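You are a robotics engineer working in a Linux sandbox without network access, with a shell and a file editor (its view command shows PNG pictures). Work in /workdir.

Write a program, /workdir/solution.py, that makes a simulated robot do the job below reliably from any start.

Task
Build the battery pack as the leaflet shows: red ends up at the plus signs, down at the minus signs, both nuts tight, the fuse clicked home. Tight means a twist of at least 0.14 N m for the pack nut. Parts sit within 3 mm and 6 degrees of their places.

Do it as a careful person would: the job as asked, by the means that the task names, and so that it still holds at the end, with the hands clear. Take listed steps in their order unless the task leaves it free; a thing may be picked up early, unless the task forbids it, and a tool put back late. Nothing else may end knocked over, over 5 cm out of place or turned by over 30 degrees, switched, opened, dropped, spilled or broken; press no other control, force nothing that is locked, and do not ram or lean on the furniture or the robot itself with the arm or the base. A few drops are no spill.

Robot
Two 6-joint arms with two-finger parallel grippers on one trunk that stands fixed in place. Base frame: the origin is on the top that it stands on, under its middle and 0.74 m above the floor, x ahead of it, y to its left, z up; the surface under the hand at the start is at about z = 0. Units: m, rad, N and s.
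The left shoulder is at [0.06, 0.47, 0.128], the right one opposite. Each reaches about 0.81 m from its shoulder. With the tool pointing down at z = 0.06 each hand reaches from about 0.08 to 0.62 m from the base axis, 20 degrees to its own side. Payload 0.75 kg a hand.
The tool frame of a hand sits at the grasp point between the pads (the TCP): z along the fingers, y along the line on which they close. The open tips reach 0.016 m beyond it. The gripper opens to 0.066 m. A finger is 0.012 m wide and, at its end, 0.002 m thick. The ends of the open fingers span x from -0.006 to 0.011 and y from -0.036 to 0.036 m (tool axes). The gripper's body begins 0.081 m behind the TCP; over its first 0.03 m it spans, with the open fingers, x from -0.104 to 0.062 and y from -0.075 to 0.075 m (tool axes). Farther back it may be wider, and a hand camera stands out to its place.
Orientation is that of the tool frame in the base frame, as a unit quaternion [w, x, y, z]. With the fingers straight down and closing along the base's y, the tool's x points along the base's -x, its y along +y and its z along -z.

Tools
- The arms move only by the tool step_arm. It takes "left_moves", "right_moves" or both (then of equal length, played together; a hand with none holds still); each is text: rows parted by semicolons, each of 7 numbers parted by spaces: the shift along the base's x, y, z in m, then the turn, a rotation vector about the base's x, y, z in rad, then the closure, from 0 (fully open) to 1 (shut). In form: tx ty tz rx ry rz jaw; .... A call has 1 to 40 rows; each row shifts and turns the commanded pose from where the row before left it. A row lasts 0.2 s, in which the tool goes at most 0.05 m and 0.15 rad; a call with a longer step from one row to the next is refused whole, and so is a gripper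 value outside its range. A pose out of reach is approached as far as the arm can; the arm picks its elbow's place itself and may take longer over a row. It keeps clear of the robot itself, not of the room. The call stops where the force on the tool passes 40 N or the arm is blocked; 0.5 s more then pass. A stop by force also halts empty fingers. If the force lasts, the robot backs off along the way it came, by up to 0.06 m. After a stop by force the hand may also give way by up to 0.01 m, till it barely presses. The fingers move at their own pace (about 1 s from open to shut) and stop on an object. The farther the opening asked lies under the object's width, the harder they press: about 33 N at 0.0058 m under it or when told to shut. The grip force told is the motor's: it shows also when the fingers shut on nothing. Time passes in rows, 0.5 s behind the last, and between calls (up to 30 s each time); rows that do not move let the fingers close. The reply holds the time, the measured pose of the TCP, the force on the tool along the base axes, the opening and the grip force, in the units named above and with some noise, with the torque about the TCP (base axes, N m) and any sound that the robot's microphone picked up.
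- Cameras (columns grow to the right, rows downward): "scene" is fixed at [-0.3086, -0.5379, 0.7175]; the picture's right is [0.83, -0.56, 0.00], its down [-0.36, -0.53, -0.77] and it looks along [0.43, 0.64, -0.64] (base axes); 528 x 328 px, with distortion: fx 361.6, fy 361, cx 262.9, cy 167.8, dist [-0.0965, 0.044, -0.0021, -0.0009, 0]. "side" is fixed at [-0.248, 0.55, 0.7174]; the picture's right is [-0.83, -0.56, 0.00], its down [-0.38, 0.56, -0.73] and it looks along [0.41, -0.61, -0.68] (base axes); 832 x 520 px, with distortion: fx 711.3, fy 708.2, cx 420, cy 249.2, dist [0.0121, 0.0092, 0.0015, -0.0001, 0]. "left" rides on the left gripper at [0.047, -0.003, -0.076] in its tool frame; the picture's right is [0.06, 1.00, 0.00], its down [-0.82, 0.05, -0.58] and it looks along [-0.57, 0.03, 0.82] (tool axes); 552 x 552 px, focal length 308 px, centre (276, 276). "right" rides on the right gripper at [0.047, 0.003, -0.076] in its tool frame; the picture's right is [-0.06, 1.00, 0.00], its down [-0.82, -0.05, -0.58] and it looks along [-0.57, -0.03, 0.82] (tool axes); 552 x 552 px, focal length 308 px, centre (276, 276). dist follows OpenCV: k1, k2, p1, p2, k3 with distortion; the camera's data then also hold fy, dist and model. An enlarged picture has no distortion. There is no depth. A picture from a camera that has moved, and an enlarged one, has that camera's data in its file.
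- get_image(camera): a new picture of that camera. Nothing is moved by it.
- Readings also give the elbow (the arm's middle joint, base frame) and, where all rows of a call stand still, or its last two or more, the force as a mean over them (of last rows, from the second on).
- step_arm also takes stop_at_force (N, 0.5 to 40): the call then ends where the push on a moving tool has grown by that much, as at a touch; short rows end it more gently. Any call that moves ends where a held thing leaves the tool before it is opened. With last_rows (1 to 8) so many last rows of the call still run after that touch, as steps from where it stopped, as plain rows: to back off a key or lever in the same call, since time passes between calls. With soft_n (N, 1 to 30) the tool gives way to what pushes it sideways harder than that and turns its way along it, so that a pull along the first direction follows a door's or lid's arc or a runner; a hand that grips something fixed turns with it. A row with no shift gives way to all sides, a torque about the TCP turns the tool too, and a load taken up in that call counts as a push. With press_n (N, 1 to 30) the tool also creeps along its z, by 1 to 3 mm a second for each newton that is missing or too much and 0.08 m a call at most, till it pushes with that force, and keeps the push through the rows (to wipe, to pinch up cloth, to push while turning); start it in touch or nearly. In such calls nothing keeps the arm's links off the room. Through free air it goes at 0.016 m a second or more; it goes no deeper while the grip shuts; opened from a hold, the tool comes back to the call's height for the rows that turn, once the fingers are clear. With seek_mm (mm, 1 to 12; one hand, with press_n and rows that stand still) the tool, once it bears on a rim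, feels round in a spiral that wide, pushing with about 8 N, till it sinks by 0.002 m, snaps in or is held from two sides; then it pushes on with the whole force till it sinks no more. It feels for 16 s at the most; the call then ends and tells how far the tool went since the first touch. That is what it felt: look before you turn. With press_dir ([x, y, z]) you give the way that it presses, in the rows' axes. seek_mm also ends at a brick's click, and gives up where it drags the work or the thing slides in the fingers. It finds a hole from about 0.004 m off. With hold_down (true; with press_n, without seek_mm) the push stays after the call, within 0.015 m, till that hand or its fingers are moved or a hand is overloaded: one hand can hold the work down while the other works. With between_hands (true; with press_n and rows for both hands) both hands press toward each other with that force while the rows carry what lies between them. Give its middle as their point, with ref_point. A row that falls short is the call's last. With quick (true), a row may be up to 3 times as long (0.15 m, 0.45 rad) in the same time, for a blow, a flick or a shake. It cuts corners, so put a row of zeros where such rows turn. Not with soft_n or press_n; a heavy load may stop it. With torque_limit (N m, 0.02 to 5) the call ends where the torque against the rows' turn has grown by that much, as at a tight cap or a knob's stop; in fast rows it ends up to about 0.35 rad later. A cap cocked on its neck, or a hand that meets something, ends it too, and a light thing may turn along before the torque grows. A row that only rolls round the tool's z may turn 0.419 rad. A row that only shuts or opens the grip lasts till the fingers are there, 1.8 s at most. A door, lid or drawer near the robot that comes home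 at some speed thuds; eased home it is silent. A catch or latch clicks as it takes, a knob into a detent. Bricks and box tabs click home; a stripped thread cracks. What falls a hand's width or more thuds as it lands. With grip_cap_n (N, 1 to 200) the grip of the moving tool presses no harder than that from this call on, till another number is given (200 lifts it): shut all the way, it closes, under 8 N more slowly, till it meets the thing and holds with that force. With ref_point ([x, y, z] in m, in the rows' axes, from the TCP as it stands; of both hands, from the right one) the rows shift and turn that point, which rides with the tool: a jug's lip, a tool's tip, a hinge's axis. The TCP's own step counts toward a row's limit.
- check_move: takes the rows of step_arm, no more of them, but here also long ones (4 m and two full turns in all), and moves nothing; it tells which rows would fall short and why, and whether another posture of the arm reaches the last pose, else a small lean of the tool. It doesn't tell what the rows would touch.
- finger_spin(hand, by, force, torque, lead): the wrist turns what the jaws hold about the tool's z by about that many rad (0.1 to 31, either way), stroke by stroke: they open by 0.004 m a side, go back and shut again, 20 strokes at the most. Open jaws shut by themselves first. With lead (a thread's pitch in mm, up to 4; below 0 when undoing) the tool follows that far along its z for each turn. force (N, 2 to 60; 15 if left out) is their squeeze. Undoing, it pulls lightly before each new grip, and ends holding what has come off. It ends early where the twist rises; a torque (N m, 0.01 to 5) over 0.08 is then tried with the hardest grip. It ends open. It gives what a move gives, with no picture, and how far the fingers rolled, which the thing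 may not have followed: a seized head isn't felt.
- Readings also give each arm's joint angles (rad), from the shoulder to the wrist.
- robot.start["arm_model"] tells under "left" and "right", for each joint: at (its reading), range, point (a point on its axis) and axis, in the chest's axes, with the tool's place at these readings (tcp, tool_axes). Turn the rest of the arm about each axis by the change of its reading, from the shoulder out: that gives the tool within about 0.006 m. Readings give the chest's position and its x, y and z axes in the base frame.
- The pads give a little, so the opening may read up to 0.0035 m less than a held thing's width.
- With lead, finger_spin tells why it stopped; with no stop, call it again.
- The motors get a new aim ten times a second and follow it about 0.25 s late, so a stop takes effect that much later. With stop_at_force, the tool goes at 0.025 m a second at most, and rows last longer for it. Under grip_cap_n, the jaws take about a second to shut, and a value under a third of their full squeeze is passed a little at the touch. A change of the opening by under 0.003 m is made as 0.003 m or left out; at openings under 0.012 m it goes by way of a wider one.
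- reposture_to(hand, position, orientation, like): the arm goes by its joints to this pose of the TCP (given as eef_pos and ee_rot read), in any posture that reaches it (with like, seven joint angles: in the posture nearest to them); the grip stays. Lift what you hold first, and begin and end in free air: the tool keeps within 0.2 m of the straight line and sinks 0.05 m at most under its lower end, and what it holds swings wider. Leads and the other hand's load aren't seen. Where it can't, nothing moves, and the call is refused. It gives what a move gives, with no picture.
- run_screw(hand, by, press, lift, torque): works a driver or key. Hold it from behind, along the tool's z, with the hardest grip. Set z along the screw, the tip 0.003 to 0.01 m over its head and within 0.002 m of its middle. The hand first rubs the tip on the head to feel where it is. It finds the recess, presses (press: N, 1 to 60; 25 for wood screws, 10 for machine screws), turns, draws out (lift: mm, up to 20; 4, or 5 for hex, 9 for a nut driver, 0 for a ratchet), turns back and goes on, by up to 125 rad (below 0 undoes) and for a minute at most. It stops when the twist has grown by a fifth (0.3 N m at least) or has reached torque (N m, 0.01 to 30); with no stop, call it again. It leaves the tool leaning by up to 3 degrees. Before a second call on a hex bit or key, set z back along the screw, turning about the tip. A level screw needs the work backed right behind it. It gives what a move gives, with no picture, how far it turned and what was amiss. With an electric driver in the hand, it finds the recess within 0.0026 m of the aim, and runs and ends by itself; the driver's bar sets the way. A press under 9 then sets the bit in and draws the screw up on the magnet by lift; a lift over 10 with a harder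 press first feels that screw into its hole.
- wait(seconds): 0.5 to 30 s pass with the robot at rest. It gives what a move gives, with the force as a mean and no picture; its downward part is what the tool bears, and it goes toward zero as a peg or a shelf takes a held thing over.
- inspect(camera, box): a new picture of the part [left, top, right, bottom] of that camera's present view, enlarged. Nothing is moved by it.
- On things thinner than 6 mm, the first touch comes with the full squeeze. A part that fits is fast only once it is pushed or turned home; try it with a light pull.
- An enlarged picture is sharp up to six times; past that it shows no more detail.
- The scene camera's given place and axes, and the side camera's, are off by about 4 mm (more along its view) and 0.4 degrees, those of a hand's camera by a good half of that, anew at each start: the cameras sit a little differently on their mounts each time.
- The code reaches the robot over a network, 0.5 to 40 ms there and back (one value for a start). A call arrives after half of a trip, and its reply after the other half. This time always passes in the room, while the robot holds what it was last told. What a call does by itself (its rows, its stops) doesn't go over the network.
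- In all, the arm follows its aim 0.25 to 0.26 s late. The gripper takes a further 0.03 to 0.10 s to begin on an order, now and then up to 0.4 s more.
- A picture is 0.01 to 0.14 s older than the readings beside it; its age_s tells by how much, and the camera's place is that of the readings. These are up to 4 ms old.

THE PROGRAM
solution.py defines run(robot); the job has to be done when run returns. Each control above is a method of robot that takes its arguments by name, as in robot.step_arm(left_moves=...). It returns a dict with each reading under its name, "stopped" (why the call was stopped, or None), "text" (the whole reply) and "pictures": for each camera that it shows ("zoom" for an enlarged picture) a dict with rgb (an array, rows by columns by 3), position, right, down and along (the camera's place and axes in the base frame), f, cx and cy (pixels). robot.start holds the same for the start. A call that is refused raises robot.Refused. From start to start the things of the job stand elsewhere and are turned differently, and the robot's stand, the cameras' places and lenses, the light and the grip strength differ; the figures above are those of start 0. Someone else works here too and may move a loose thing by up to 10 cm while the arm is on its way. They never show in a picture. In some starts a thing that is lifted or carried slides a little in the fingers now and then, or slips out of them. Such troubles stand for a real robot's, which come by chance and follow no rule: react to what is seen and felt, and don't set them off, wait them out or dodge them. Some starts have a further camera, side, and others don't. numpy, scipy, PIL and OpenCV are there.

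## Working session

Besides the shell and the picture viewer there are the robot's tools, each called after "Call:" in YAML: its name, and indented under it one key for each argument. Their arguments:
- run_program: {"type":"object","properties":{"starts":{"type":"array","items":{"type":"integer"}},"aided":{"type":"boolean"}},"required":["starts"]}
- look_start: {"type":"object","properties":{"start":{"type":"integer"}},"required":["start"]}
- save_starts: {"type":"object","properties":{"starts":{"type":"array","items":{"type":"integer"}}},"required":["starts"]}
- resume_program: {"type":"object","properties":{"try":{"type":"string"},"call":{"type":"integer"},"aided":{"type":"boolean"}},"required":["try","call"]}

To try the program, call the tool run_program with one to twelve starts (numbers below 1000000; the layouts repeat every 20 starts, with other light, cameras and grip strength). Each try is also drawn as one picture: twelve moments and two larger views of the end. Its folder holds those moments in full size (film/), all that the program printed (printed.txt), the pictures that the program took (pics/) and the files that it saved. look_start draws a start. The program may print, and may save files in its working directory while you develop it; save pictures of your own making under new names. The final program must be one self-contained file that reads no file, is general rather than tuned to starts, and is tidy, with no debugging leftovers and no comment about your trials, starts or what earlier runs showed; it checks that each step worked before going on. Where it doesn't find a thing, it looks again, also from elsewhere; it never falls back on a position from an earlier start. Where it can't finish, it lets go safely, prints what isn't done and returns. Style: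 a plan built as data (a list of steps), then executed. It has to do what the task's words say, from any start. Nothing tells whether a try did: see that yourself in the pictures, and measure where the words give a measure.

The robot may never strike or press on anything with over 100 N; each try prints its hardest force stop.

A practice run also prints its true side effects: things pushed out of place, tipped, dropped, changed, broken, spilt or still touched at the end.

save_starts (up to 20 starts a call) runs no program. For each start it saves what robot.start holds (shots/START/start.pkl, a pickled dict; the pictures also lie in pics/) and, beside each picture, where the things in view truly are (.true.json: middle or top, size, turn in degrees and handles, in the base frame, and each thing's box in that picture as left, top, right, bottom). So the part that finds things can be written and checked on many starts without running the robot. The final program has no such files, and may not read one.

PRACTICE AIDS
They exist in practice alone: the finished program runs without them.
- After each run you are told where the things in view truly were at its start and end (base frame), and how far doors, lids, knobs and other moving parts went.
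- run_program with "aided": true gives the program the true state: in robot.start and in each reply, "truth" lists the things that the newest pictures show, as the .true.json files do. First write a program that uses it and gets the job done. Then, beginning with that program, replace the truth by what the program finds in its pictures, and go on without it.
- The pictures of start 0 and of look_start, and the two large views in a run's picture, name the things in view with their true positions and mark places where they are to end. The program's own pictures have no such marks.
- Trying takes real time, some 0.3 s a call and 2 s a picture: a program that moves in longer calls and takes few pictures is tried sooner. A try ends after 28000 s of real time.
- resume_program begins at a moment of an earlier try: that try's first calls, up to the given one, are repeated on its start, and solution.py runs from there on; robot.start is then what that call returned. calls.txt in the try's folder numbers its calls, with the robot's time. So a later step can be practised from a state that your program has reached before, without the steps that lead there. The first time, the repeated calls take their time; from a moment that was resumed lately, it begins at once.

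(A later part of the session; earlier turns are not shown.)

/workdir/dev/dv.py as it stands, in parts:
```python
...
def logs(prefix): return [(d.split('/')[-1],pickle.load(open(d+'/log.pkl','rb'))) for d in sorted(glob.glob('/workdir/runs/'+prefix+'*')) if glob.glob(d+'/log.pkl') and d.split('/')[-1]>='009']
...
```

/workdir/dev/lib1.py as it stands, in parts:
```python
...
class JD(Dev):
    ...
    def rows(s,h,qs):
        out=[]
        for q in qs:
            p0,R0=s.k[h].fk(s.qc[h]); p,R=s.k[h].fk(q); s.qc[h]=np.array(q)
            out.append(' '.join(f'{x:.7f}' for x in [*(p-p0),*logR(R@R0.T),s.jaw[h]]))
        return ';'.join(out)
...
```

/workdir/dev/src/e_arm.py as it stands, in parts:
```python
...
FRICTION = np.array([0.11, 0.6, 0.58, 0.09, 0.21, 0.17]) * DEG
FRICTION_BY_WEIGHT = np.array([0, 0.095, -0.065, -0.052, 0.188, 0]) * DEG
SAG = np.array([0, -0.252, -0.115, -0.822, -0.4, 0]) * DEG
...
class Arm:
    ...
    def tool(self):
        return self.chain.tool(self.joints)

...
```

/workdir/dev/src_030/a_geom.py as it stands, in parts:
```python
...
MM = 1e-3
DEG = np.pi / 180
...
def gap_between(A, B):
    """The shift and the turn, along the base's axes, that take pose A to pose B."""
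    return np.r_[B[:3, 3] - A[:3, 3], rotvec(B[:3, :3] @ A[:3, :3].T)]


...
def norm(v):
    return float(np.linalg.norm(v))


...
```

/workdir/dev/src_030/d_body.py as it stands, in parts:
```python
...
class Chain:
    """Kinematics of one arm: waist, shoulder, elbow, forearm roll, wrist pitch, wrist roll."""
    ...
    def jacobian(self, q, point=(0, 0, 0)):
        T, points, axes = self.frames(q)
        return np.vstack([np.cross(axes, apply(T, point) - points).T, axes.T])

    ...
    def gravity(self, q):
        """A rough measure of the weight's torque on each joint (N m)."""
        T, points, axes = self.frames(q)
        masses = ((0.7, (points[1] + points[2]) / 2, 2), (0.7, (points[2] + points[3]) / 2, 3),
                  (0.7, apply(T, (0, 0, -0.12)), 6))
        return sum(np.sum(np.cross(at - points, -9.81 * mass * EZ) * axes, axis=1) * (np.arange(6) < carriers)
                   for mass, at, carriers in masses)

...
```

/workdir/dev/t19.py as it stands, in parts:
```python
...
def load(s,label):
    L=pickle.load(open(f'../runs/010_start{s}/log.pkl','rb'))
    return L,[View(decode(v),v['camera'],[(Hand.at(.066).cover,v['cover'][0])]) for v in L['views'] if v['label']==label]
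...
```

```bash
cd /workdir/dev; cat > t75.py <<'E'
from dv import *
L=dict(logs(sys.argv[1]))[sys.argv[1]]; off=L['n']-len(L['calls'])
for n in range(int(sys.argv[2]),int(sys.argv[3])):
    c=L['calls'][n-1-off]; r=c['reply']
    if c['name']!='step_arm': continue
    side='left' if 'left_moves' in c['args'] else 'right'; rows=np.array([[float(x) for x in row.split()] for row in c['args'][side+'_moves'].split(';')])
    print(n,side[0],len(rows),'cmd',rows[:,:3].sum(0)/MM,'R',np.array(r['right_eef_pos'])/MM,r['right_force'],'L',np.array(r['left_eef_pos'])/MM,r['left_force'],r['stopped'],[l for l in r['text'].split('\n') if not l.startswith(('time','left','right','chest'))])
E
python t75.py 033_start107 696 704; python t75.py 033_start107 750 759;  python t75.py 033_start107 779 800; python t75.py 031_start29 738 747
```

```text
696 l 5 cmd [  5.1  -3.3 -12.6] R [ 151.2 -287.7  244.7] [1.0, 1.5, 0.7] L [203.1  35.7  98.6] [-1.4, 0.1, 2.3] None []
697 l 3 cmd [ 1.5 -0.8  7.2] R [ 151.2 -287.8  244.7] [0.6, 2.4, 0.9] L [203.8  35.4  97.7] [-0.8, -2.6, -1.7] None []
698 l 1 cmd [0. 0. 0.] R [ 151.2 -287.8  244.7] [0.9, 2.1, 1.2] L [204.   35.6  97.8] [-0.7, -1.3, -0.9] None []
699 r 14 cmd [160.5 277.3 -93.3] R [307.5 -10.4 148.9] [-7.3, -11.9, -4.3] L [204.1  35.7  97.7] [-0.2, -0.8, 0.1] None []
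701 r 5 cmd [-3.4 -0.9 -4.1] R [306.8 -11.9 126.8] [6.5, 13.8, 2.3] L [204.1  35.8  97.7] [-0.5, -1.6, 0.2] None []
702 r 3 cmd [ 0.9 -0.1 -0.8] R [307.2 -12.3 125.2] [6.3, 13.0, 1.5] L [204.1  35.8  97.7] [-0.6, -1.5, 0.7] None []
703 l 1 cmd [0. 0. 0.] R [307.2 -12.4 125.3] [6.7, 12.5, 1.4] L [204.2  35.7  97.9] [0.2, -1.2, 0.0] None []
750 l 3 cmd [-0.3  0.1  0.1] R [  72.1 -188.2  305.4] [0.4, 3.2, 1.1] L [208.7  38.1  98.2] [-0.7, -1.2, -2.3] None []
751 l 1 cmd [0. 0. 0.] R [  72.1 -188.3  305.4] [-0.4, 2.8, 0.3] L [208.8  38.   98.4] [-0.1, -2.4, 0.5] None []
752 r 18 cmd [ 239.8  181.4 -158.6] R [308.7 -10.9 148.4] [-5.7, -10.8, -2.5] L [208.8  38.1  98.3] [0.4, -1.8, -0.1] None []
754 r 5 cmd [-4.3 -2.  -3.5] R [308.2 -12.2 125.2] [7.4, 13.5, 2.5] L [208.8  38.2  98.3] [-0.4, -2.3, -0.2] None []
755 r 3 cmd [ 0.6 -0.3 -1.3] R [307.8 -11.7 124. ] [6.7, 13.4, 1.8] L [208.8  38.2  98.3] [-0.1, -1.3, 0.3] None []
756 r 3 cmd [-0.4  0.4 -0.1] R [309.1 -12.4 124.4] [4.7, 6.5, -1.3] L [208.8  38.2  98.3] [0.9, -1.3, 0.0] None []
757 r 3 cmd [ 0.  -0.1 -0.6] R [309.1 -12.4 124.8] [4.6, 7.8, 1.0] L [208.8  38.2  98.3] [0.1, -2.1, 0.1] None []
758 l 1 cmd [0. 0. 0.] R [309.1 -12.5 125. ] [3.9, 7.5, -0.7] L [208.8  38.   98.6] [0.7, 0.0, 0.1] None []
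779 r 18 cmd [ 240.6  181.9 -158.5] R [309.7 -11.1 147.4] [-6.7, -10.7, -2.6] L [209.5  37.5  98.1] [-0.6, 0.3, 2.8] None []
781 r 5 cmd [-5.2 -1.8 -3.7] R [309.4 -11.7 124.7] [7.8, 12.7, 1.3] L [209.5  37.5  98.1] [0.9, 0.0, 2.3] None []
782 r 3 cmd [ 0.  -0.2 -1.5] R [308.7 -11.6 123. ] [7.7, 12.9, 1.9] L [209.5  37.5  98.1] [0.4, 0.6, 2.5] None []
783 r 3 cmd [-0.7  0.3 -0.6] R [308.2 -11.7 122.4] [7.8, 12.9, 1.7] L [209.5  37.5  98.1] [-0.6, 1.2, 3.1] None []
784 r 3 cmd [-0.5  0.2 -0.3] R [307.2 -12.4 123.2] [3.9, 7.0, -0.3] L [209.5  37.5  98.1] [-0.6, -0.8, 3.5] None []
785 r 8 cmd [  0.1   0.7 -12.7] R [308.  -11.1 116.7] [5.3, 7.1, 1.1] L [209.5  37.5  98.1] [0.1, 1.6, 3.5] None []
786 r 4 cmd [  0.2  -0.9 -24.9] R [306.7 -11.9 106.6] [1.0, 3.1, 3.0] L [209.5  37.5  98.1] [0.2, 0.8, 2.8] None []
787 r 3 cmd [ 0.7  0.5 22.9] R [306.8 -12.  106.5] [5.7, 9.5, 1.0] L [209.5  37.5  98.1] [-0.5, 0.9, 3.1] None []
788 r 3 cmd [-0.8  0.5  0.1] R [307.2 -12.4 107. ] [0.2, 0.3, -3.2] L [209.5  37.5  98.1] [-0.7, 0.9, 3.1] None []
789 r 10 cmd [0. 0. 0.] R [308.5 -13.4 106.8] [7.5, 10.5, 1.0] L [209.5  37.5  98.1] [-0.5, 0.6, 3.1] None []
790 r 7 cmd [0. 0. 0.] R [306.3 -11.8 111.1] [-1.4, -2.9, -4.1] L [209.6  37.5  98.1] [0.2, 0.6, 3.3] None []
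792 r 3 cmd [  0.   -0.6 -23.5] R [305.8 -11.3 102.8] [-6.0, -11.6, -2.8] L [209.6  37.5  98.1] [-0.1, 1.1, 3.2] None []
793 r 10 cmd [0. 0. 0.] R [309.6 -14.3 100.4] [4.9, 4.0, 8.2] L [209.5  37.5  98. ] [-0.6, 1.3, 3.0] None []
794 r 7 cmd [0. 0. 0.] R [306.1 -12.3 103.9] [-6.0, -10.4, -1.9] L [209.5  37.6  97.9] [0.1, 0.3, 2.6] None []
796 r 3 cmd [ 0.9 -0.6 23.7] R [306.  -12.2 106.9] [4.9, 9.9, -0.5] L [209.5  37.6  97.9] [-0.8, 0.2, 3.1] None []
797 r 3 cmd [ 0.1 -0.1  0.1] R [306.1 -11.9 107.7] [5.6, 12.4, 1.4] L [209.5  37.6  97.9] [0.1, -0.1, 3.3] None []
798 r 3 cmd [ 0.2  0.3 -0.2] R [306.2 -12.  108.2] [1.3, 3.9, -1.8] L [209.5  37.6  97.9] [0.1, -0.2, 2.9] None []
799 r 10 cmd [0. 0. 0.] R [309.1 -12.7 108.8] [-0.3, 0.3, 0.4] L [209.4  37.6  97.9] [0.1, -0.7, -0.2] stopped in row 7 (right hand): the torque grew by the amount asked; the commanded pose is now the measured one ['stopped in row 7 (right hand): the torque grew by the amount asked; the commanded pose is now the measured one']
738 l 3 cmd [ 1.1 -3.4  7.5] R [ 147.5 -291.3  235. ] [0.9, 2.1, 0.7] L [192.1  72.4  99. ] [-1.1, -0.4, -0.8] None []
739 l 1 cmd [0. 0. 0.] R [ 147.5 -291.3  235. ] [0.9, 3.0, 0.3] L [192.   72.3  99.1] [-0.4, 0.5, 0.0] None []
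740 r 15 cmd [158.9 316.  -91.6] R [305.9  21.4 141.7] [-7.2, -14.1, -4.6] L [192.   72.2  99.3] [-1.1, 0.8, 0.1] None []
742 r 5 cmd [ 0.9  0.3 -0.4] R [307.9  22.8 122.1] [8.3, 15.4, 3.1] L [192.1  72.2  99.4] [-0.8, 0.4, -0.4] None []
743 r 3 cmd [ 1.1 -0.8 -1.4] R [307.9  22.5 120.7] [7.9, 14.9, 2.6] L [192.1  72.1  99.4] [-1.2, 1.5, 0.6] None []
744 r 3 cmd [ 0.4 -0.4 -0.4] R [307.7  22.2 120.1] [8.1, 16.6, 2.3] L [192.1  72.1  99.5] [-0.2, 1.1, -0.2] None []
745 r 3 cmd [  0.5   0.8 -10.7] R [309.1  21.2 119.6] [0.2, 0.2, -0.3] L [192.1  72.1  99.5] [-0.9, 1.8, -0.2] None []
746 l 1 cmd [0. 0. 0.] R [309.   21.3 119.7] [0.3, 1.1, -0.5] L [191.9  72.1  99.7] [-0.8, 0.8, 0.2] None []
```

```bash
cd /workdir/dev; cat > t76.py <<'E'
from dv import *
import os
out={}
for run in sorted(os.listdir('../runs')):
    if run[:3] in ('030','033'):
        L=pickle.load(open(f'../runs/{run}/log.pkl','rb')); out[run]=L['lags']
pickle.dump(out,open('lags33.pkl','wb'))
E
python t76.py; cat > t77.py <<'E'
from dv import *
D=pickle.load(open('lags33.pkl','rb')); C={s:Chain(s) for s in('left','right')}
for j in (0,1,2):
  print('joint',j)
  for run,ls in D.items():
    s=run[4:].ljust(9)
    for side in('left','right'):
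        R=[]
        for l in ls:
            if l['side']!=side: continue
            d=(l['read']-l['before'])[j]*l['ways'][j]
            if d<0.5*DEG: continue
            w=C[side].gravity(l['joints'])[j]
            R.append((l['ways'][j],abs(w),(l['aimed']-l['read'])[j]/DEG-SAG[j]*w/DEG,(FRICTION[j]+FRICTION_BY_WEIGHT[j]*abs(w))/DEG))
        R=np.array(R); f=R[:,0]*R[:,2]
        if j==1: s+=f'  {side[0]} '+' '.join(f'{(np.median((f-R[:,3])[m&(R[:,0]>0)])+np.median((f-R[:,3])[m&(R[:,0]<0)]))/2:+.2f}' if (m&(R[:,0]>0)).any() and (m&(R[:,0]<0)).any() else '  -  ' for m in ((R[:,1]>a)&(R[:,1]<=b) for a,b in((0,3),(3,4),(4,5),(5,5.5),(5.5,6),(6,9))))
        else: s+=f'  {side[0]} {np.median(f-R[:,3]):+.2f}'
    print(s, end='\n' if j==1 else ' |')
  print()
print(C['right'].gravity(np.array([62,37,58,0,84,-39])*DEG),C['right'].gravity(np.array([64,46.7,41,0,92,-39])*DEG))
E
python t77.py 2>&1 | grep -v Warn
```

```text
joint 0
start20    l +0.01  r +0.03 |start21    l +0.07  r +0.01 |start23    l +0.04  r +0.03 |start25    l +0.06  r +0.05 |start26    l +0.05  r +0.00 |start27    l +0.07  r +0.02 |start28    l -0.00  r +0.00 |start29    l +0.07  r +0.07 |start30    l +0.02  r +0.06 |start31    l +0.10  r +0.09 |start35    l +0.06  r +0.09 |start38    l +0.09  r +0.09 |start102   l +0.07  r +0.01 |start104   l +0.05  r +0.01 |start105   l +0.02  r +0.01 |start106   l +0.10  r +0.01 |start107   l +0.06  r +0.03 |start109   l +0.05  r +0.03 |start112   l +0.04  r +0.01 |start113   l +0.03  r +0.03 |start114   l +0.01  r +0.04 |start116   l +0.09  r +0.02 |start117   l +0.06  r +0.06 |start118   l +0.06  r +0.05 |
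joint 1
start20    l -0.08 +0.01 +0.02 +0.01 +0.07 -0.00  r +0.04 -0.02 -0.07 +0.15 +0.07 -0.01
start21    l -0.27 -0.11 -0.12 -0.22 -0.07 -0.19  r   -   -0.09 -0.11 -0.12   -   -0.14
start23    l -0.21 -0.02 -0.13 -0.01 -0.07 -0.04  r -0.16 -0.13 -0.07 +0.11 -0.00 -0.14
start25    l   -   -0.08 -0.09 -0.12 -0.10 +0.02  r   -   -0.09 -0.07 -0.17 -0.29 -0.10
start26    l -0.11 -0.09 -0.08   -   +0.04 -0.07  r   -   -0.19 -0.14 -0.20 -0.03 -0.19
start27    l -0.15 -0.05 -0.15 -0.29 -0.13 -0.11  r -0.01 +0.21 -0.04 -0.21 +0.00 -0.14
start28    l -0.08 +0.03 -0.05   -   -0.02 -0.05  r -0.28 -0.19 -0.16   -   -0.10 -0.16
start29    l   -   -0.05 -0.06 -0.03   -   -0.02  r   -   -0.00 -0.21 -0.26 -0.15 -0.12
start30    l -0.12 +0.01 -0.07 +0.07 +0.03 -0.06  r   -   +0.03 -0.08 +0.04   -   -0.03
start31    l   -   -0.04 -0.01 -0.05 -0.06 +0.04  r -0.14 +0.04 -0.01   -   -0.15 +0.02
start35    l -0.20 -0.22 -0.24 -0.11   -   -0.06  r -0.05   -   -0.10 -0.26 -0.00 -0.04
start38    l   -   -0.04 -0.08 -0.02 -0.08 -0.08  r   -   -0.04 -0.08 -0.04 +0.03 -0.13
start102   l -0.10 +0.06 -0.01   -   +0.00 +0.03  r -0.11 +0.03 -0.05   -   -0.26 -0.03
start104   l +0.05 -0.06 -0.06 +0.01 -0.01 +0.05  r   -   +0.05 -0.05   -   +0.07 -0.07
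start105   l   -   -0.11 -0.13   -   -0.11 -0.01  r   -   -0.07 -0.13   -   -0.01 -0.14
start106   l -0.12 -0.12 -0.08   -   -0.06 +0.02  r   -   -0.05 -0.12   -     -   -0.15
start107   l -0.25 -0.16 -0.17   -     -   -0.11  r   -   -0.01 +0.06   -   -0.03 -0.06
start109   l   -   -0.08 -0.04 -0.04 -0.05 -0.04  r   -   -0.10 -0.17 -0.29 -0.09 -0.14
start112   l -0.24 -0.07 -0.11 -0.14 -0.01 -0.00  r   -   -0.04 -0.18 -0.19 -0.34 -0.14
start113   l -0.13 -0.10 -0.09 -0.06 -0.15 -0.24  r   -   -0.17 +0.01 -0.02 -0.01 -0.07
start114   l -0.14 +0.02 -0.04 -0.04 -0.05 -0.06  r   -   -0.02   -   -0.15   -   -0.16
start116   l   -   -0.06 -0.07   -   -0.10 -0.06  r -0.12 -0.09 -0.10   -   -0.06 -0.03
start117   l -0.29 -0.15 -0.17 -0.32 -0.13 -0.10  r -0.11 -0.03 -0.16   -   -0.01 -0.07
start118   l   -   -0.11 -0.04 -0.04 +0.02 -0.09  r   -   +0.05 -0.02 -0.06   -   -0.10

joint 2
start20    l +0.01  r -0.07 |start21    l -0.09  r -0.08 |start23    l +0.07  r +0.01 |start25    l +0.09  r -0.10 |start26    l -0.04  r -0.11 |start27    l +0.02  r +0.01 |start28    l +0.05  r -0.01 |start29    l -0.03  r -0.01 |start30    l -0.04  r +0.07 |start31    l -0.04  r +0.11 |start35    l -0.04  r +0.09 |start38    l +0.03  r -0.06 |start102   l +0.02  r -0.02 |start104   l -0.03  r +0.04 |start105   l +0.08  r -0.08 |start106   l -0.07  r -0.09 |start107   l -0.03  r +0.01 |start109   l -0.02  r -0.06 |start112   l +0.01  r -0.06 |start113   l +0.01  r -0.03 |start114   l -0.02  r +0.09 |start116   l -0.04  r +0.03 |start117   l -0.00  r -0.00 |start118   l +0.03  r -0.12 |
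[0.   7.   3.09 0.   0.01 0.  ] [ 0.    7.54  3.09 -0.    0.   -0.  ]
```

```bash
cd /workdir/dev; cat > t78.py <<'E'
from dv import *
D=pickle.load(open('lags33.pkl','rb')); C=Chain('right')
for l in D['033_start107']:
    if l['side']=='right' and (690<l['n']<705 or 750<l['n']<758 or 778<l['n']<800):
        a=gap_between(l['aim'],C.tool(l['aimed']))
        print(l['n'],'ways',l['ways'].astype(int),'moved',(l['read']-l['before'])[:5]/DEG,'aimed-read',(l['aimed']-l['read'])[:5]/DEG,'lead',l['lead'][:5]/DEG,'bias',l['bias'][1:3]/DEG)
L=dict(logs('033_start107'))['033_start107']
for n in (699,701,702,752,754,755,756,757):
    r=L['calls'][n-1]['reply']; print(n,np.array(r['right_joint angles'])/DEG,r['right_elbow'],r['right_torque'])
E
python t78.py
```

```text
699 ways [-1  1 -1 -1 -1 -1] moved [ -1.31  65.34 -64.25  -0.68  -1.15] aimed-read [-0.04 -1.44  2.46 -0.02 -2.45] lead [-0.11 -0.5  -0.73 -0.09 -0.21] bias [0. 0.]
701 ways [ 1 -1  1  0 -1  1] moved [ 0.   -0.03  4.37 -0.03 -4.08] aimed-read [ 0.21 -3.63  2.79  0.08 -2.78] lead [ 0.11 -2.98  0.12  0.02 -0.22] bias [0.05 0.09]
702 ways [ 0 -1  1  1 -1  1] moved [-0.22 -0.02  0.35  0.4  -0.3 ] aimed-read [ 0.22 -3.53  2.45 -0.02 -2.59] lead [ 0.   -2.98  0.12  0.11 -0.33] bias [0.05 0.1 ]
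752 ways [-1  1 -1 -1 -1 -1] moved [-25.82  49.72 -39.47  -0.41  -9.39] aimed-read [-0.01 -1.07  1.87 -0.12 -2.33] lead [-0.11 -0.5  -0.73 -0.09 -0.21] bias [0. 0.]
754 ways [ 1 -1  1 -1 -1  1] moved [-0.   -0.38  5.16 -0.06 -4.97] aimed-read [ 0.34 -3.51  2.32 -0.15 -2.29] lead [ 0.12 -2.96  0.08 -0.09 -0.25] bias [0.07 0.05]
755 ways [ 0 -1  1  1 -1  1] moved [-0.1   0.01  0.21  0.43 -0.27] aimed-read [ 0.12 -3.42  2.18  0.06 -2.11] lead [ 0.01 -2.92  0.12  0.08 -0.33] bias [0.11 0.09]
756 ways [ 1 -1  1 -1 -1  1] moved [-0.01 -0.08  0.06 -0.39 -0.07] aimed-read [ 0.44 -3.36  2.16 -0.2  -2.11] lead [ 0.12 -2.93  0.14 -0.1  -0.38] bias [0.1  0.12]
757 ways [ 1 -1  1 -1 -1  1] moved [-0.01 -0.04 -0.    0.03 -0.  ] aimed-read [ 0.45 -3.28  2.22 -0.25 -2.15] lead [ 0.12 -2.89  0.19 -0.12 -0.42] bias [0.14 0.17]
779 ways [-1  1 -1 -1 -1 -1] moved [-25.99  49.71 -39.06  -0.26 -10.  ] aimed-read [ 0.05 -0.96  1.42 -0.16 -1.97] lead [-0.11 -0.5  -0.73 -0.09 -0.21] bias [0. 0.]
781 ways [ 1 -1  1 -1 -1  1] moved [-0.01 -0.33  4.95  0.04 -4.95] aimed-read [ 0.51 -3.5   2.2  -0.29 -1.97] lead [ 0.13 -2.97  0.07 -0.09 -0.25] bias [0.06 0.04]
782 ways [ 1 -1  1 -1 -1  1] moved [ 0.08 -0.07  0.45 -0.02 -0.4 ] aimed-read [ 0.42 -3.33  1.86 -0.27 -1.64] lead [ 0.14 -2.93  0.13 -0.09 -0.29] bias [0.1  0.11]
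783 ways [ 1 -1  1 -1 -1  1] moved [ 0.05 -0.08  0.26 -0.01 -0.16] aimed-read [ 0.46 -3.23  1.67 -0.26 -1.52] lead [ 0.21 -2.9   0.18 -0.09 -0.31] bias [0.13 0.16]
784 ways [ 1 -1  1 -1 -1  1] moved [ 0.05 -0.04 -0.07  0.02  0.39] aimed-read [ 0.46 -3.17  1.79 -0.28 -1.95] lead [ 0.26 -2.88  0.21 -0.09 -0.33] bias [0.14 0.19]
792 ways [ 0  1  1  0 -1  0] moved [-0.04  1.26 -0.53  0.23  0.1 ] aimed-read [ 0.24 -1.04  1.48 -0.23 -1.55] lead [ 0.17 -0.4   0.2  -0.   -0.31] bias [0.11 0.17]
796 ways [ 0 -1  1 -1 -1  0] moved [-0.04 -0.01 -0.49  0.02  0.22] aimed-read [ 0.21 -3.52  2.02 -0.3  -2.21] lead [ 0.16 -2.99  0.19 -0.09 -0.31] bias [0.04 0.17]
797 ways [ 0 -1  1 -1 -1  1] moved [ 0.01 -0.11  0.04 -0.01 -0.11] aimed-read [ 0.15 -3.41  1.96 -0.19 -2.06] lead [ 0.15 -2.99  0.18 -0.09 -0.3 ] bias [0.04 0.16]
798 ways [ 0 -1  1 -1 -1  1] moved [-0.01 -0.09  0.07 -0.   -0.07] aimed-read [ 0.17 -3.31  1.9  -0.21 -2.1 ] lead [ 0.14 -2.98  0.19 -0.09 -0.39] bias [0.05 0.16]
699 [ 61.82  37.3    0.    49.27  -0.4   95.28 -55.69] [0.1678, -0.2679, 0.3309] [0.19, -0.05, 0.02]
701 [ 61.82  37.13   0.    53.8   -0.4   91.39 -55.69] [0.1678, -0.269, 0.3309] [-0.2, 0.13, 0.0]
702 [ 61.59  37.13   0.    54.2    0.    91.1  -55.92] [0.1689, -0.2691, 0.3309] [-0.24, 0.09, 0.01]
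752 [ 61.71  37.47   0.    48.99  -0.4   95.51 -41.08] [0.169, -0.2678, 0.3299] [-0.18, 0.14, -0.05]
754 [ 61.71  37.01   0.    54.32  -0.4   90.7  -41.08] [0.168, -0.269, 0.3321] [-0.2, 0.12, 0.0]
755 [ 61.59  37.01   0.    54.6    0.    90.53 -41.2 ] [0.1691, -0.269, 0.3319] [-0.27, 0.08, 0.0]
756 [ 61.59  36.9    0.    54.6   -0.4   90.41 -41.2 ] [0.1691, -0.2701, 0.3322] [-0.1, 0.12, -0.01]
757 [ 61.59  36.9    0.    54.6   -0.4   90.41 -41.2 ] [0.1681, -0.2698, 0.3321] [-0.17, 0.13, 0.06]
```

```bash
cd /workdir/dev; cat > t79.py <<'E'
from dv import *
D=pickle.load(open('lags33.pkl','rb')); C={s:Chain(s) for s in('left','right')}; R=[]
for run,ls in D.items():
    for l in ls:
        d=(l['read']-l['before'])*l['ways']
        if d[1]<0.3*DEG or d[2]<0.3*DEG or d[4]<.3*DEG: continue
        r=l['aimed']-l['read']-l['lead']+l['bias']; x=C[l['side']].jacobian(l['joints'])@r
        R.append((l['read'][2]/DEG,l['read'][4]/DEG,l['read'][1]/DEG,*r[[1,2,4]]/DEG,norm(x[:2])/MM,x[2]/MM)); 
        if abs(r[2])>1.2*DEG: print(run[4:],l['n'],l['side'][0],(l['read']/DEG).round(),(r/DEG).round(1),x[:3]/MM)
R=np.array(R)
for a in range(30,150,10):
    m=(R[:,0]>=a)&(R[:,0]<a+10)
    if m.any(): print(a,m.sum(),'median',np.median(R[m,3:],0),'sd',R[m,3:].std(0))
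E
python t79.py | tail -60
```

```text
start27 470 r [  72.   42.   36.   -0.  104. -132.] [-0.   1.1 -2.1  0.1  1.7 -0.3] [-0.08 -0.03  0.9 ]
start27 545 r [ 71.  48.  32.   0. 101.  92.] [ 0.1 -0.8  1.5 -0.4 -0.7 -0.2] [-0.4  -1.61 -0.28]
start27 684 r [ 74.  49.  31.  -1. 101. -85.] [-0.1  1.  -1.8  0.4  1.1 -0.4] [-0.48  0.9  -0.83]
start27 992 r [ 68.  41.  38.  -0. 102. -23.] [ 0.1 -1.   1.7 -0.  -0.9  0.1] [-1.76 -1.11  0.46]
start27 1008 l [ 57.  -1.  78.  -0. 105.  59.] [-0.1  0.5 -1.2  0.2  0.9  0.1] [ 0.38 -0.95  3.18]
start28 268 l [ 78.  43.  34.  -3.  99. -77.] [ 0.  -0.6  1.2  0.1 -0.7  0.1] [-1.05  0.74 -0.49]
start28 337 r [ 73.  36.  56.  -5.  89. -91.] [ 0.1 -0.6  1.3  0.1 -0.9  0.3] [-1.77 -1.1  -1.68]
start29 332 r [  67.   50.   29.    3.  103. -101.] [ 0.2  0.8 -1.6 -0.2  0.7 -0.2] [-0.49  1.83  0.17]
start30 810 r [ 63.  36.  54.  -1.  92. -42.] [ 0.5  0.6 -1.2 -0.4  1.  -0.1] [-2.65  2.29  1.15]
start30 921 r [ 68.  38.  45.  -1.  99. -21.] [ 0.1  0.7 -1.6 -0.2  0.7 -0.2] [0.45 2.64 2.07]
start31 185 r [ 65.  46.  28.   2. 108.  78.] [ 0.2 -1.8  2.8 -0.2 -1.6 -0.4] [-1.48 -1.05  2.72]
start31 188 r [ 65.  38.  42.   3. 102.  78.] [ 0.  -1.   1.6 -0.2 -0.9 -0.4] [-0.2  -2.04  1.41]
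start31 507 r [ 66.  50.  30.   6. 101. -84.] [-0.1  0.9 -1.5  0.3  0.9 -0.1] [ 0.13  0.57 -1.  ]
start38 652 r [ 67.  40.  49.  -4.  92. -51.] [ 0.3 -0.6  2.2 -0.1 -1.7  1.1] [-2.65 -0.54 -5.77]
start102 697 r [ 69.  24.  71.   2.  83. -25.] [ 0.8 -0.4  1.4 -0.7 -1.3  1.1] [-4.79  0.47 -4.05]
start102 699 r [ 69.  25.  74.   2.  79. -25.] [ 0.8 -0.2  1.4 -0.6 -1.6  1.2] [-4.72  1.06 -5.5 ]
start104 92 r [ 71.  40.  40.  -2.  99. -80.] [-0.   0.8 -1.4  0.1  0.9 -0.3] [ 0.23  1.11 -0.51]
start104 675 r [ 64.  38.  50.  -3.  90. -48.] [-0.   0.8 -1.3  0.2  1.  -0.2] [ 0.02  1.13 -0.14]
start105 644 r [ 62.  34.  56.   6.  91. -59.] [ 0.1  0.5 -1.4 -0.   1.4  0.1] [-0.45  0.22  3.17]
start105 646 r [ 62.  34.  60.   6.  87. -59.] [ 0.4  0.3 -1.2 -0.2  1.2  0.2] [-2.11  1.87  3.71]
start106 271 r [ 70.  36.  54.  -0.  90. -91.] [ 0.  -0.3  1.3  0.  -1.  -0.1] [-0.42 -0.8  -3.96]
start107 689 r [ 63. -28. 113.   0.  97.  21.] [ 1.4 -0.3  1.5 -0.6 -1.2  1.9] [-3.09  0.49 -6.61]
start107 699 r [ 62.  37.  49.  -0.  95. -56.] [ 0.1 -0.9  3.2  0.1 -2.2  0.4] [-2.02 -1.96 -8.05]
start107 706 r [ 61.  39.  41.   0. 102. -56.] [ 0.1 -1.3  4.1  0.  -3.2  0.7] [-1.55 -0.06 -9.06]
start107 708 r [ 64. -28. 113.   0.  96.  21.] [ 1.1 -0.4  1.5 -0.5 -1.1  1.5] [-2.89 -0.71 -6.44]
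start107 711 r [ 56.  -0.  76.   0. 106.  54.] [ 0.6 -0.5  1.5 -0.4 -0.6  1. ] [-3.36 -0.56 -4.73]
start107 715 r [ 87. -12.  88.   0. 106.  85.] [ 0.8 -0.   1.4 -0.3 -1.   1.1] [-3.14  0.4  -7.13]
start107 726 r [ 62.  38.  48.  -1.  96. -56.] [ 0.2 -1.   3.4  0.  -2.5  0.5] [-3.   -0.95 -8.32]
start107 728 r [ 62.  37.  54.  -0.  91. -56.] [ 0.3 -0.6  2.6  0.1 -2.3  0.6] [-3.34  0.1  -7.77]
start107 733 r [ 62.  39.  42.  -1. 101. -57.] [ 0.1 -1.4  3.8  0.  -2.6  0.7] [-2.12 -1.37 -6.68]
start107 735 r [ 64. -28. 113.   0.  96.  22.] [ 0.6 -0.4  1.3 -0.3 -0.9  1.1] [-1.82 -1.07 -5.1 ]
start107 752 r [ 62.  37.  49.  -0.  96. -41.] [ 0.1 -0.6  2.6 -0.  -2.1  0.3] [-1.26 -0.54 -8.34]
start107 754 r [ 62.  37.  54.  -0.  91. -41.] [ 0.2 -0.5  2.3 -0.1 -2.1  0.4] [-2.14  0.01 -7.58]
start107 761 r [ 61.  39.  43.  -0. 101. -42.] [ 0.2 -1.1  3.3 -0.  -2.3  0.5] [-2.04 -0.82 -6.66]
start107 766 r [ 56.  -0.  76.   0. 106.  54.] [ 0.6 -0.4  1.4 -0.3 -0.5  0.9] [-3.4  -0.78 -4.54]
start107 779 r [ 62.  37.  49.  -0.  95. -41.] [ 0.2 -0.5  2.1 -0.1 -1.8  0.4] [-1.53 -0.15 -7.02]
start107 781 r [ 62.  37.  54.  -0.  90. -41.] [ 0.4 -0.5  2.2 -0.2 -1.8  0.5] [-3.45 -0.06 -7.07]
start107 895 l [ 65. -28. 113.  -0.  97.  29.] [-0.1 -0.2  1.3  0.1 -1.4 -0.3] [ 0.25 -0.46 -5.9 ]
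start112 291 r [ 69.  49.  31.   1. 100. 100.] [ 0.1 -1.1  1.9 -0.2 -1.   0.3] [-0.98 -1.17  0.65]
start113 218 l [ 70.  38.  43.  -0.  99. -90.] [-0.1  0.7 -1.3 -0.1  0.6 -0. ] [ 1.91 -1.3  -0.15]
start113 290 r [ 70.  46.  38.  -2.  97. -89.] [ 0.1  1.  -1.4 -0.1  0.7  0.1] [ 0.29  1.65 -1.99]
start113 571 r [40. 32. 83. 52. 85. 64.] [ 0.1  0.5 -1.3 -0.3  0.7  0.9] [1.58 1.65 1.94]
start114 203 r [ 77.  40.  39.  -2. 101.  -6.] [-0.1 -0.6  1.4  0.2 -0.7 -0.4] [ 0.02 -1.59 -1.37]
start114 235 r [ 80.  44.  32.  -3. 103. -18.] [ 0.   1.1 -2.5  0.3  1.4 -0. ] [-0.67  1.82  2.06]
start114 347 r [ 65. -28. 115.  -2.  92.  26.] [ 0.5  0.6 -1.3 -0.7  1.4  0.9] [0.39 0.04 4.33]
start116 590 r [ 65.  28.  68.   1.  85. -35.] [ 0.6  0.4 -1.4 -0.2  1.2  0. ] [-3.3   2.76  3.53]
start117 227 r [ 67.  41.  36.   6. 104.  28.] [-0.1 -1.   1.6  0.  -1.1 -0.3] [ 0.45 -1.12  1.06]
start118 570 r [ 67.  36.  53.  -4.  92. -52.] [ 0.4  0.6 -1.6 -0.1  1.5 -0.1] [-3.07  1.45  2.7 ]
30 80 median [ 0.09 -0.01  0.01  0.83 -0.43] sd [0.53 0.96 0.59 0.63 1.09]
40 191 median [ 0.07  0.04  0.03  0.8  -0.59] sd [0.4  0.84 0.62 0.6  2.3 ]
50 550 median [ 0.12  0.    0.06  0.79 -1.02] sd [0.26 0.48 0.38 0.66 1.75]
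60 658 median [ 0.06  0.    0.06  0.79 -0.51] sd [0.22 0.34 0.28 0.61 1.46]
70 824 median [-0.02 -0.04  0.02  0.85  0.38] sd [0.24 0.34 0.28 0.65 1.61]
80 657 median [ 0.05 -0.01  0.07  0.91 -0.24] sd [0.21 0.29 0.26 0.72 1.35]
90 175 median [-0.02  0.06  0.01  0.87  0.02] sd [0.2  0.3  0.26 0.66 1.15]
100 329 median [-0.02  0.01  0.01  0.84  0.06] sd [0.19 0.22 0.21 0.6  1.09]
110 1004 median [-0.04 -0.02  0.07  0.88  0.3 ] sd [0.22 0.27 0.26 0.71 1.35]
120 385 median [-0.08 -0.02  0.05  0.78  0.53] sd [0.22 0.2  0.26 0.61 1.27]
130 305 median [-0.11 -0.02  0.02  0.79  0.62] sd [0.27 0.2  0.25 0.54 1.39]
140 167 median [-0.18 -0.05 -0.    0.79  1.22] sd [0.21 0.16 0.33 0.47 1.36]
```

```bash
cd /workdir/dev; wc -l src/*; cat build.py; cat ed.py; cat src/f_parts.py
```

```text
   112 src/a_geom.py
   223 src/b_shape.py
   168 src/c_fit.py
   126 src/d_body.py
   343 src/e_arm.py
   170 src/f_parts.py
   212 src/g_scene.py
   241 src/h_work.py
   365 src/i_hands.py
   275 src/j_job.py
  2235 total
import glob,sys,re,os,pickle,base64
# build.py [extra.py ...] [final] [last=N] [from=RUN:STEP]
here=os.path.dirname(os.path.abspath(__file__))
final='final' in sys.argv; opt=dict(a.split('=') for a in sys.argv[1:] if '=' in a)
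parts=[open(f).read().strip('\n') for f in sorted(glob.glob(here+'/src/*.py'))]+[open(here+'/'+f).read() for f in sys.argv[1:] if f.endswith('.py')]
s='\n\n\n'.join(parts)+'\n'
if final: s=''.join(l for l in s.splitlines(True) if not l.rstrip().endswith('#dev'))
else:
    R=None
    if 'from' in opt:
        R=[]
        for one in opt['from'].split(','):
            run,step,*call=one.split(':'); d=sorted(glob.glob(here+'/../runs/'+run+'*'))[0]; L=pickle.load(open(d+'/log.pkl','rb')); n,data=L['states'][int(step)]
            n=int(call[0]) if call else n; k=n-(L['n']-len(L['calls'])); t=[c['reply']['time'] for c in L['calls'][:k] if 'time' in c['reply']][-1]
            R.append((n,base64.b64encode(data).decode(),bool(call),t)); print('resume',os.path.basename(d),'call',n,'time',t)
    s+=open(here+'/hook.py').read()+f"LAST={opt.get('last')}\nRESUME={R!r}\n"
compile(s,'solution.py','exec'); open(here+'/../solution.py','w').write(s); print(len(s.splitlines()),'lines')
import glob
def sub(old,new,count=1):
    hits=[f for f in sorted(glob.glob('/workdir/dev/src/*.py'))+['/workdir/dev/hook.py'] if old in open(f).read()]
    assert len(hits)==1,(hits,old[:60]); s=open(hits[0]).read(); assert count==0 or s.count(old)==count,(s.count(old),old[:60]); open(hits[0],'w').write(s.replace(old,new))
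def redo(start,end,new):
    """replace from the text start up to (not including) the text end"""
    hits=[f for f in sorted(glob.glob('/workdir/dev/src/*.py')) if start in open(f).read()]
    assert len(hits)==1,(hits,start); s=open(hits[0]).read(); assert s.count(start)==1,start; i=s.index(start); j=s.index(end,i+len(start)) if end else len(s); open(hits[0],'w').write(s[:i]+new+s[j:])
# ---------------------------------------------------------------- the parts (mm, each in its own frame)

SOCKETS = [(x, y) for y in (12, -12) for x in (0, -24, 24)]
POSTS = [(-52, 0), (52, 0)]
ON_SIDE, ON_FACE, OVER = rot(90 * DEG * EY), rot(90 * DEG * EX), rot(180 * DEG * EX)

# Colours as ranges of hue (degrees) with the least saturation.
HUES = {"red": (-22, 14, 0.3), "orange": (14, 38, 0.3), "yellow": (36, 64, 0.3), "green": (105, 165, 0.42),
        "blue": (203, 250, 0.38)}


def is_plus(x, y):
    return (x == 0) == (y > 0)


def post_end(x, y, start):
    return Rod(x, y, (start, 92.2), 2.47, ANY, (), 1), disc(x, y, 93.6, 1.56, ANY, 1)


def holder_shape():
    pieces = [bevelled((-62, 62), (-30, 30), (0, 8), 1.6, DARK, foot=False)]
    for x, y in SOCKETS:
        rim, paint, side = *((RED_RIM, RED) if is_plus(x, y) else (BLUE_RIM, BLUE)), np.sign(y)
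        label = [(x + dx, 26.33 * side, z) for dx, z in ((-9.25, 9.85), (9.25, 9.85), (9.25, 25.9), (-9.25, 25.9))]
        pieces += [Rod(x, y, (6, 26.7), 12.1), disc(x, y, 28, 12.18, rim, 3), disc(x, y, 26.8, 9.2, minus(rim), 3),
                   polygon(label, paint, 4, side * EY)]
    for x, y in POSTS:
        pieces += [Rod(x, y, (20, 74), 3.4, ANY, (), 3), *post_end(x, y, 76)]
    return Shape(*pieces, box((-36, 36), (-26, -24.5), (6, 27.9)), box((-36, 36), (24.5, 26), (6, 27.9)))


def cell_shape():
    return Shape(Rod(0, 0, (-31.35, 9.3), 9.1, GREEN, (0,)), Rod(0, 0, (9.3, 31.15), 9.1, RED, (1,)), band(9.3, 9.1, RED),
                 disc(0, 0, 31.85, 6.98, minus(RED)), disc(0, 0, -32.5, 6.83, minus(GREEN)))


def plate_shape():
    strips = [patch((x - 5.2, x + 5.2), (-18.2, 18.2), 0.2, NOT_BLUE) for x in (-24, 0, 24)]
    dots = [disc(x, y, 0.4, 2.84, YELLOW) for x, y in SOCKETS]
    holes = [disc(x, y, 0, 2.8, NOT_BLUE, 1) for x, y in POSTS]
    return Shape(box((-62, 62), (-27, 27), (-3.2, 0), BLUE), box((-36, 36), (-24, 24), (-9.5, -3.2)), *strips, *dots, *holes)


def board_shape():
    chips = [box((x - 5, x + 5), (y - 4, y + 4), (0, 2), NOT_GREEN, 2) for x in (-29, 29) for y in (-11, 11)]
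    holes = [disc(x, y, 0, 2.97, ANY, 1) for x, y in POSTS]
    return Shape(box((-62, 62), (-21, 21), (-3.2, 0), GREEN), box((-11.55, 11.55), (-13.65, -4.35), (0, 9), NOT_GREEN, 2),
                 box((-7.5, 7.5), (9, 17), (0, 9), YELLOW, 2), *chips, *holes)


def nut_shape():
    bores = [disc(0, 0, z, radius, (-1, 0.3, 0.3), 0.8) for z, radius in ((0, 2.76), (-12.9, 3.4))]
    return Shape(Rod(0, 0, (-10.1, 0), 9.62, RED, gap=1.5), Rod(0, 0, (-12.9, -10.1), 6, ANY, (0,), 1.5), *bores)


def fuse_shape():
    blades = [polygon([(x + dx, y, z) for dx, z in ((-2.66, -12), (2.66, -12), (2.66, -19.8), (-2.66, -19.8))], ANY, 0.8,
                      np.sign(y) * EY, 0.65) for x in (-4.7, 4.7) for y in (-0.4, 0.4)]
    return Shape(bevelled((-9.45, 9.45), (-2.5, 2.5), (-12, 0), 0.75, ORANGE, 1), box((-7.3, 7.3), (-0.4, 0.4), (-19.8, -12)), *blades)


def tray_shape(x, y, *fittings):
    rims = [box(xs, ys, (0, 9)) for side in (-1, 1)
            for xs, ys in (((side * x, side * (x - 3)), (-y, y)), ((-x, x), (side * y, side * (y - 3))))]
    return Shape(box((-x, x), (-y, y), (0, 4)), *rims, *fittings, patch((-x, x), (-y, y), 9.2, WHITE, 6))


def leaflet_shape():
    face = [(0, -210, 0), (178, -210, 256), (178, 210, 256), (0, 210, 0)]
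    return Shape(Solid(face + [(193, -210, 0), (193, 210, 0)]), polygon(np.array(face) - (0.5, 0, 0), WHITE, 10))


def lying(z, matrix=np.eye(3), turns=1, arc=360, middle=0):
    """The poses in which a thing rests at a height (mm), at so many turns about the vertical."""
    yaws = middle + arc * ((np.arange(turns) + 0.5) / turns - 0.5)
    return [pose((0, 0, z * MM), rot(yaw * DEG * EZ) @ matrix) for yaw in yaws]


class Grasp:
    """A way to hold a thing: from so far off, the fingers pass point along approach, by depth, and close on width (mm)."""

    def __init__(self, point, approach, closing, depth, width, gap, middle=PAD_MIDDLE / MM, cost=0.0, off=STAND_OFF / MM):
        across = np.cross(closing, approach)
        self.pose = pose((np.array(point) + approach * (depth - TIP / MM) - across * middle) * MM,
                         np.c_[across, closing, approach])
        self.depth, self.width, self.cost = depth * MM, width * MM, cost
        self.opening, self.stand_off = min(OPENING, (width + 2 * gap) * MM), off * MM


def around(count):
    return [rot(2 * np.pi * k / count * EZ) for k in range(count)]


def grasps_over_end(z, way, *how):
    return [Grasp((0, 0, z), way * EZ, spin @ EY, *how) for spin in around(24)]


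def grasps_from_side(places, *how):
    """Round a rod from its side, at places given as (z, lean)."""
    return [Grasp((0, 0, z), spin @ about_y(lean * DEG) @ EX, way * spin @ EY, *how, cost=2 + abs(lean) / 30)
            for z, lean in places for spin in around(12) for way in (1, -1)]


def grasps_across(places, depth, gap):
    """From above or leaning, either way round, at places given as (point, closing axis, width); the first is the best."""
    return [Grasp(point, rot(lean * DEG * closing) @ -EZ, way * closing, depth, width, gap, cost=0.3 * rank + abs(lean) / 8)
            for rank, (point, closing, width) in enumerate(places) for way in (1, -1) for lean in (0, 20, -20, 35, -35)]


class Kind:
    """What a kind of thing looks like, how it lies and how it is held.

    It is sought where its colours show at mark, within reach of that, in each of its rests; it may be rise higher or
    lower than such a rest and lean by so many degrees. Once it has fallen, it may also lie in one of its falls.
    Turned about its z by a turn over folds it is the same.
    """

    def __init__(self, name, shape, rests, count=1, colours="", mark=(0, 0, 0), reach=0, rise=1.0, lean=0.2, folds=1,
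                 grasps=(), falls=()):
        self.name, self.shape, self.rests, self.count, self.colours = name, shape, rests, count, colours.split()
        self.mark, self.reach, self.spread = np.array(mark) * MM, reach * MM, (30, 30, rise, lean, lean, 20)
        self.turns, self.grasps, self.falls = [pose(matrix=spin) for spin in around(folds)], grasps, list(falls)
        self.skin, self.round, self.wide = shape.skin(4 * MM) if grasps else None, folds > 2, shape.radius > 0.05

    def at_rest(self, T):
        """A pose turned about the thing's middle, so that it stands or lies level on the nearest of its sides."""
        up = max(np.vstack([np.eye(3), -np.eye(3)]) if not self.round else (EZ, -EZ, unit(T[2, :3] * (1, 1, 0))),
                 key=lambda side: side @ T[2, :3])
        middle = pose(apply(T, self.shape.middle))
        return middle @ pose(matrix=swing(T[:3, :3] @ up, EZ)) @ inv(middle) @ T

    def joined(self, part, T):
        """This kind with a part fixed to it; a wide part, which covers it, is from then on what it is found by."""
        whole = copy.copy(self)
        whole.shape = Shape(*self.shape.pieces, Placed(part.shape, T, part.wide))
        if part.wide:
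            whole.colours, whole.mark, whole.reach = part.colours, apply(T, part.mark), part.reach
        return whole


LEAFLET = Kind("leaflet", leaflet_shape(), [lying(0, turns=9, arc=36)])
CELL_TRAY = Kind("cell tray", tray_shape(80, 85, *(Rod(x, y, (4, 18), 12.5) for x in (-35, 35) for y in (-50, 0, 50))),
                 [lying(0, turns=15, arc=75)])
LID_TRAY = Kind("lid tray", tray_shape(105, 90, box((-79, -69), (-62, -38), (4, 12)),
                                       *(box((-28, 3), (y - 2.5, y + 2.5), (4, 16)) for y in (-35, 35))),
                [lying(0, turns=15, arc=75)])
HOLDER = Kind("holder", holder_shape(), [lying(0, turns=36)], 1, "red blue", (0, 0, 25), 30, 0.7,
              grasps=[Grasp((way * x, 0, 26), -EZ, way * EY, 12, 52, 7, cost=cost, off=75)
                      for way in (1, -1) for x, cost in ((18, 0), (-24, 0.5))])
CELL = Kind("cell", cell_shape(), [lying(35), lying(11, ON_SIDE, 24), lying(33, OVER)], 6, "red", (0, 0, 20), 12, 2.5, 3, 24,
            [*grasps_over_end(32.5, -1, 13, 18, 5, 2), *grasps_over_end(-32.5, 1, 13, 18, 5, 2),
             *grasps_from_side(((-12, 0), (12, 0), (-24, 0), (24, 0), (-16, -30), (16, 30)), 5, 18, 5)])
PLATE = Kind("plate", plate_shape(), [lying(14, turns=24, arc=180)], 1, "blue", (0, 0, 0), 40, 2.5, 3, 2,
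             grasps_across([((x, 0, 0), EY, 54) for x in (0, -20, 20)], 6.5, 6))
BOARD = Kind("board", board_shape(), [lying(14, turns=36)], 1, "yellow", (0, 13, 7), 8, 5, 8,
             grasps=grasps_across([((0, 1.7, 9), EY, 30.7), ((0, -9, 9), EX, 23.1), ((0, 13, 9), EX, 15)], 7, 5))
NUT = Kind("nut", nut_shape(), [lying(16)], 2, "red", (0, 0, -5), 8, 2.5, 12, 24,
           [*grasps_over_end(0, -1, 8, 20, 4, 0), *grasps_over_end(-10.1, 1, 6, 20, 4, 0),
            *grasps_from_side(((-6, -25), (-5.5, -38)), 4, 20, 4)],
           [lying(11.5, ON_SIDE, 18), lying(2, OVER), lying(15, rot(38 * DEG * EY), 8)])
FUSE = Kind("fuse", fuse_shape(), [lying(24, turns=18, arc=180)], 1, "orange", (0, 0, -6), 6, 1.5, 1.5, 2,
            grasps_across([((0, 0, 0), EY, 5)], 8, 5)
            + [Grasp((0, 2.5 * side, -8), unit(slope * EZ - side * EY), way * EX, 4, 18.9, 4, cost=cost)
               for side in (1, -1) for way in (1, -1) for slope, cost in ((0.3, 2), (0, 2.5))]
            + [Grasp((9.45 * side, 0, -6), -side * EX, way * EY, 7, 5, 5, cost=3) for side in (1, -1) for way in (1, -1)],
            [lying(4.5, ON_FACE, 24), lying(11.5, ON_SIDE, 24)])
WHITE_THINGS, LOOSE = (LEAFLET, LID_TRAY, CELL_TRAY), (CELL, BOARD, PLATE, NUT, FUSE)
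FIXTURES = Shape(Rod(0, 0, (0, 45), 58), Rod(0, 0, (45, 115), 42),
                 Solid([(x + dx, dy, z) for x, z in ((0, 110), (-300, 500)) for dx in (-30, 30) for dy in (-25, 25)]),
                 *(Rod(60, y, zs, radius) for y in (-470, 470) for zs, radius in (((0, 15), 108), ((15, 190), 70))))
```

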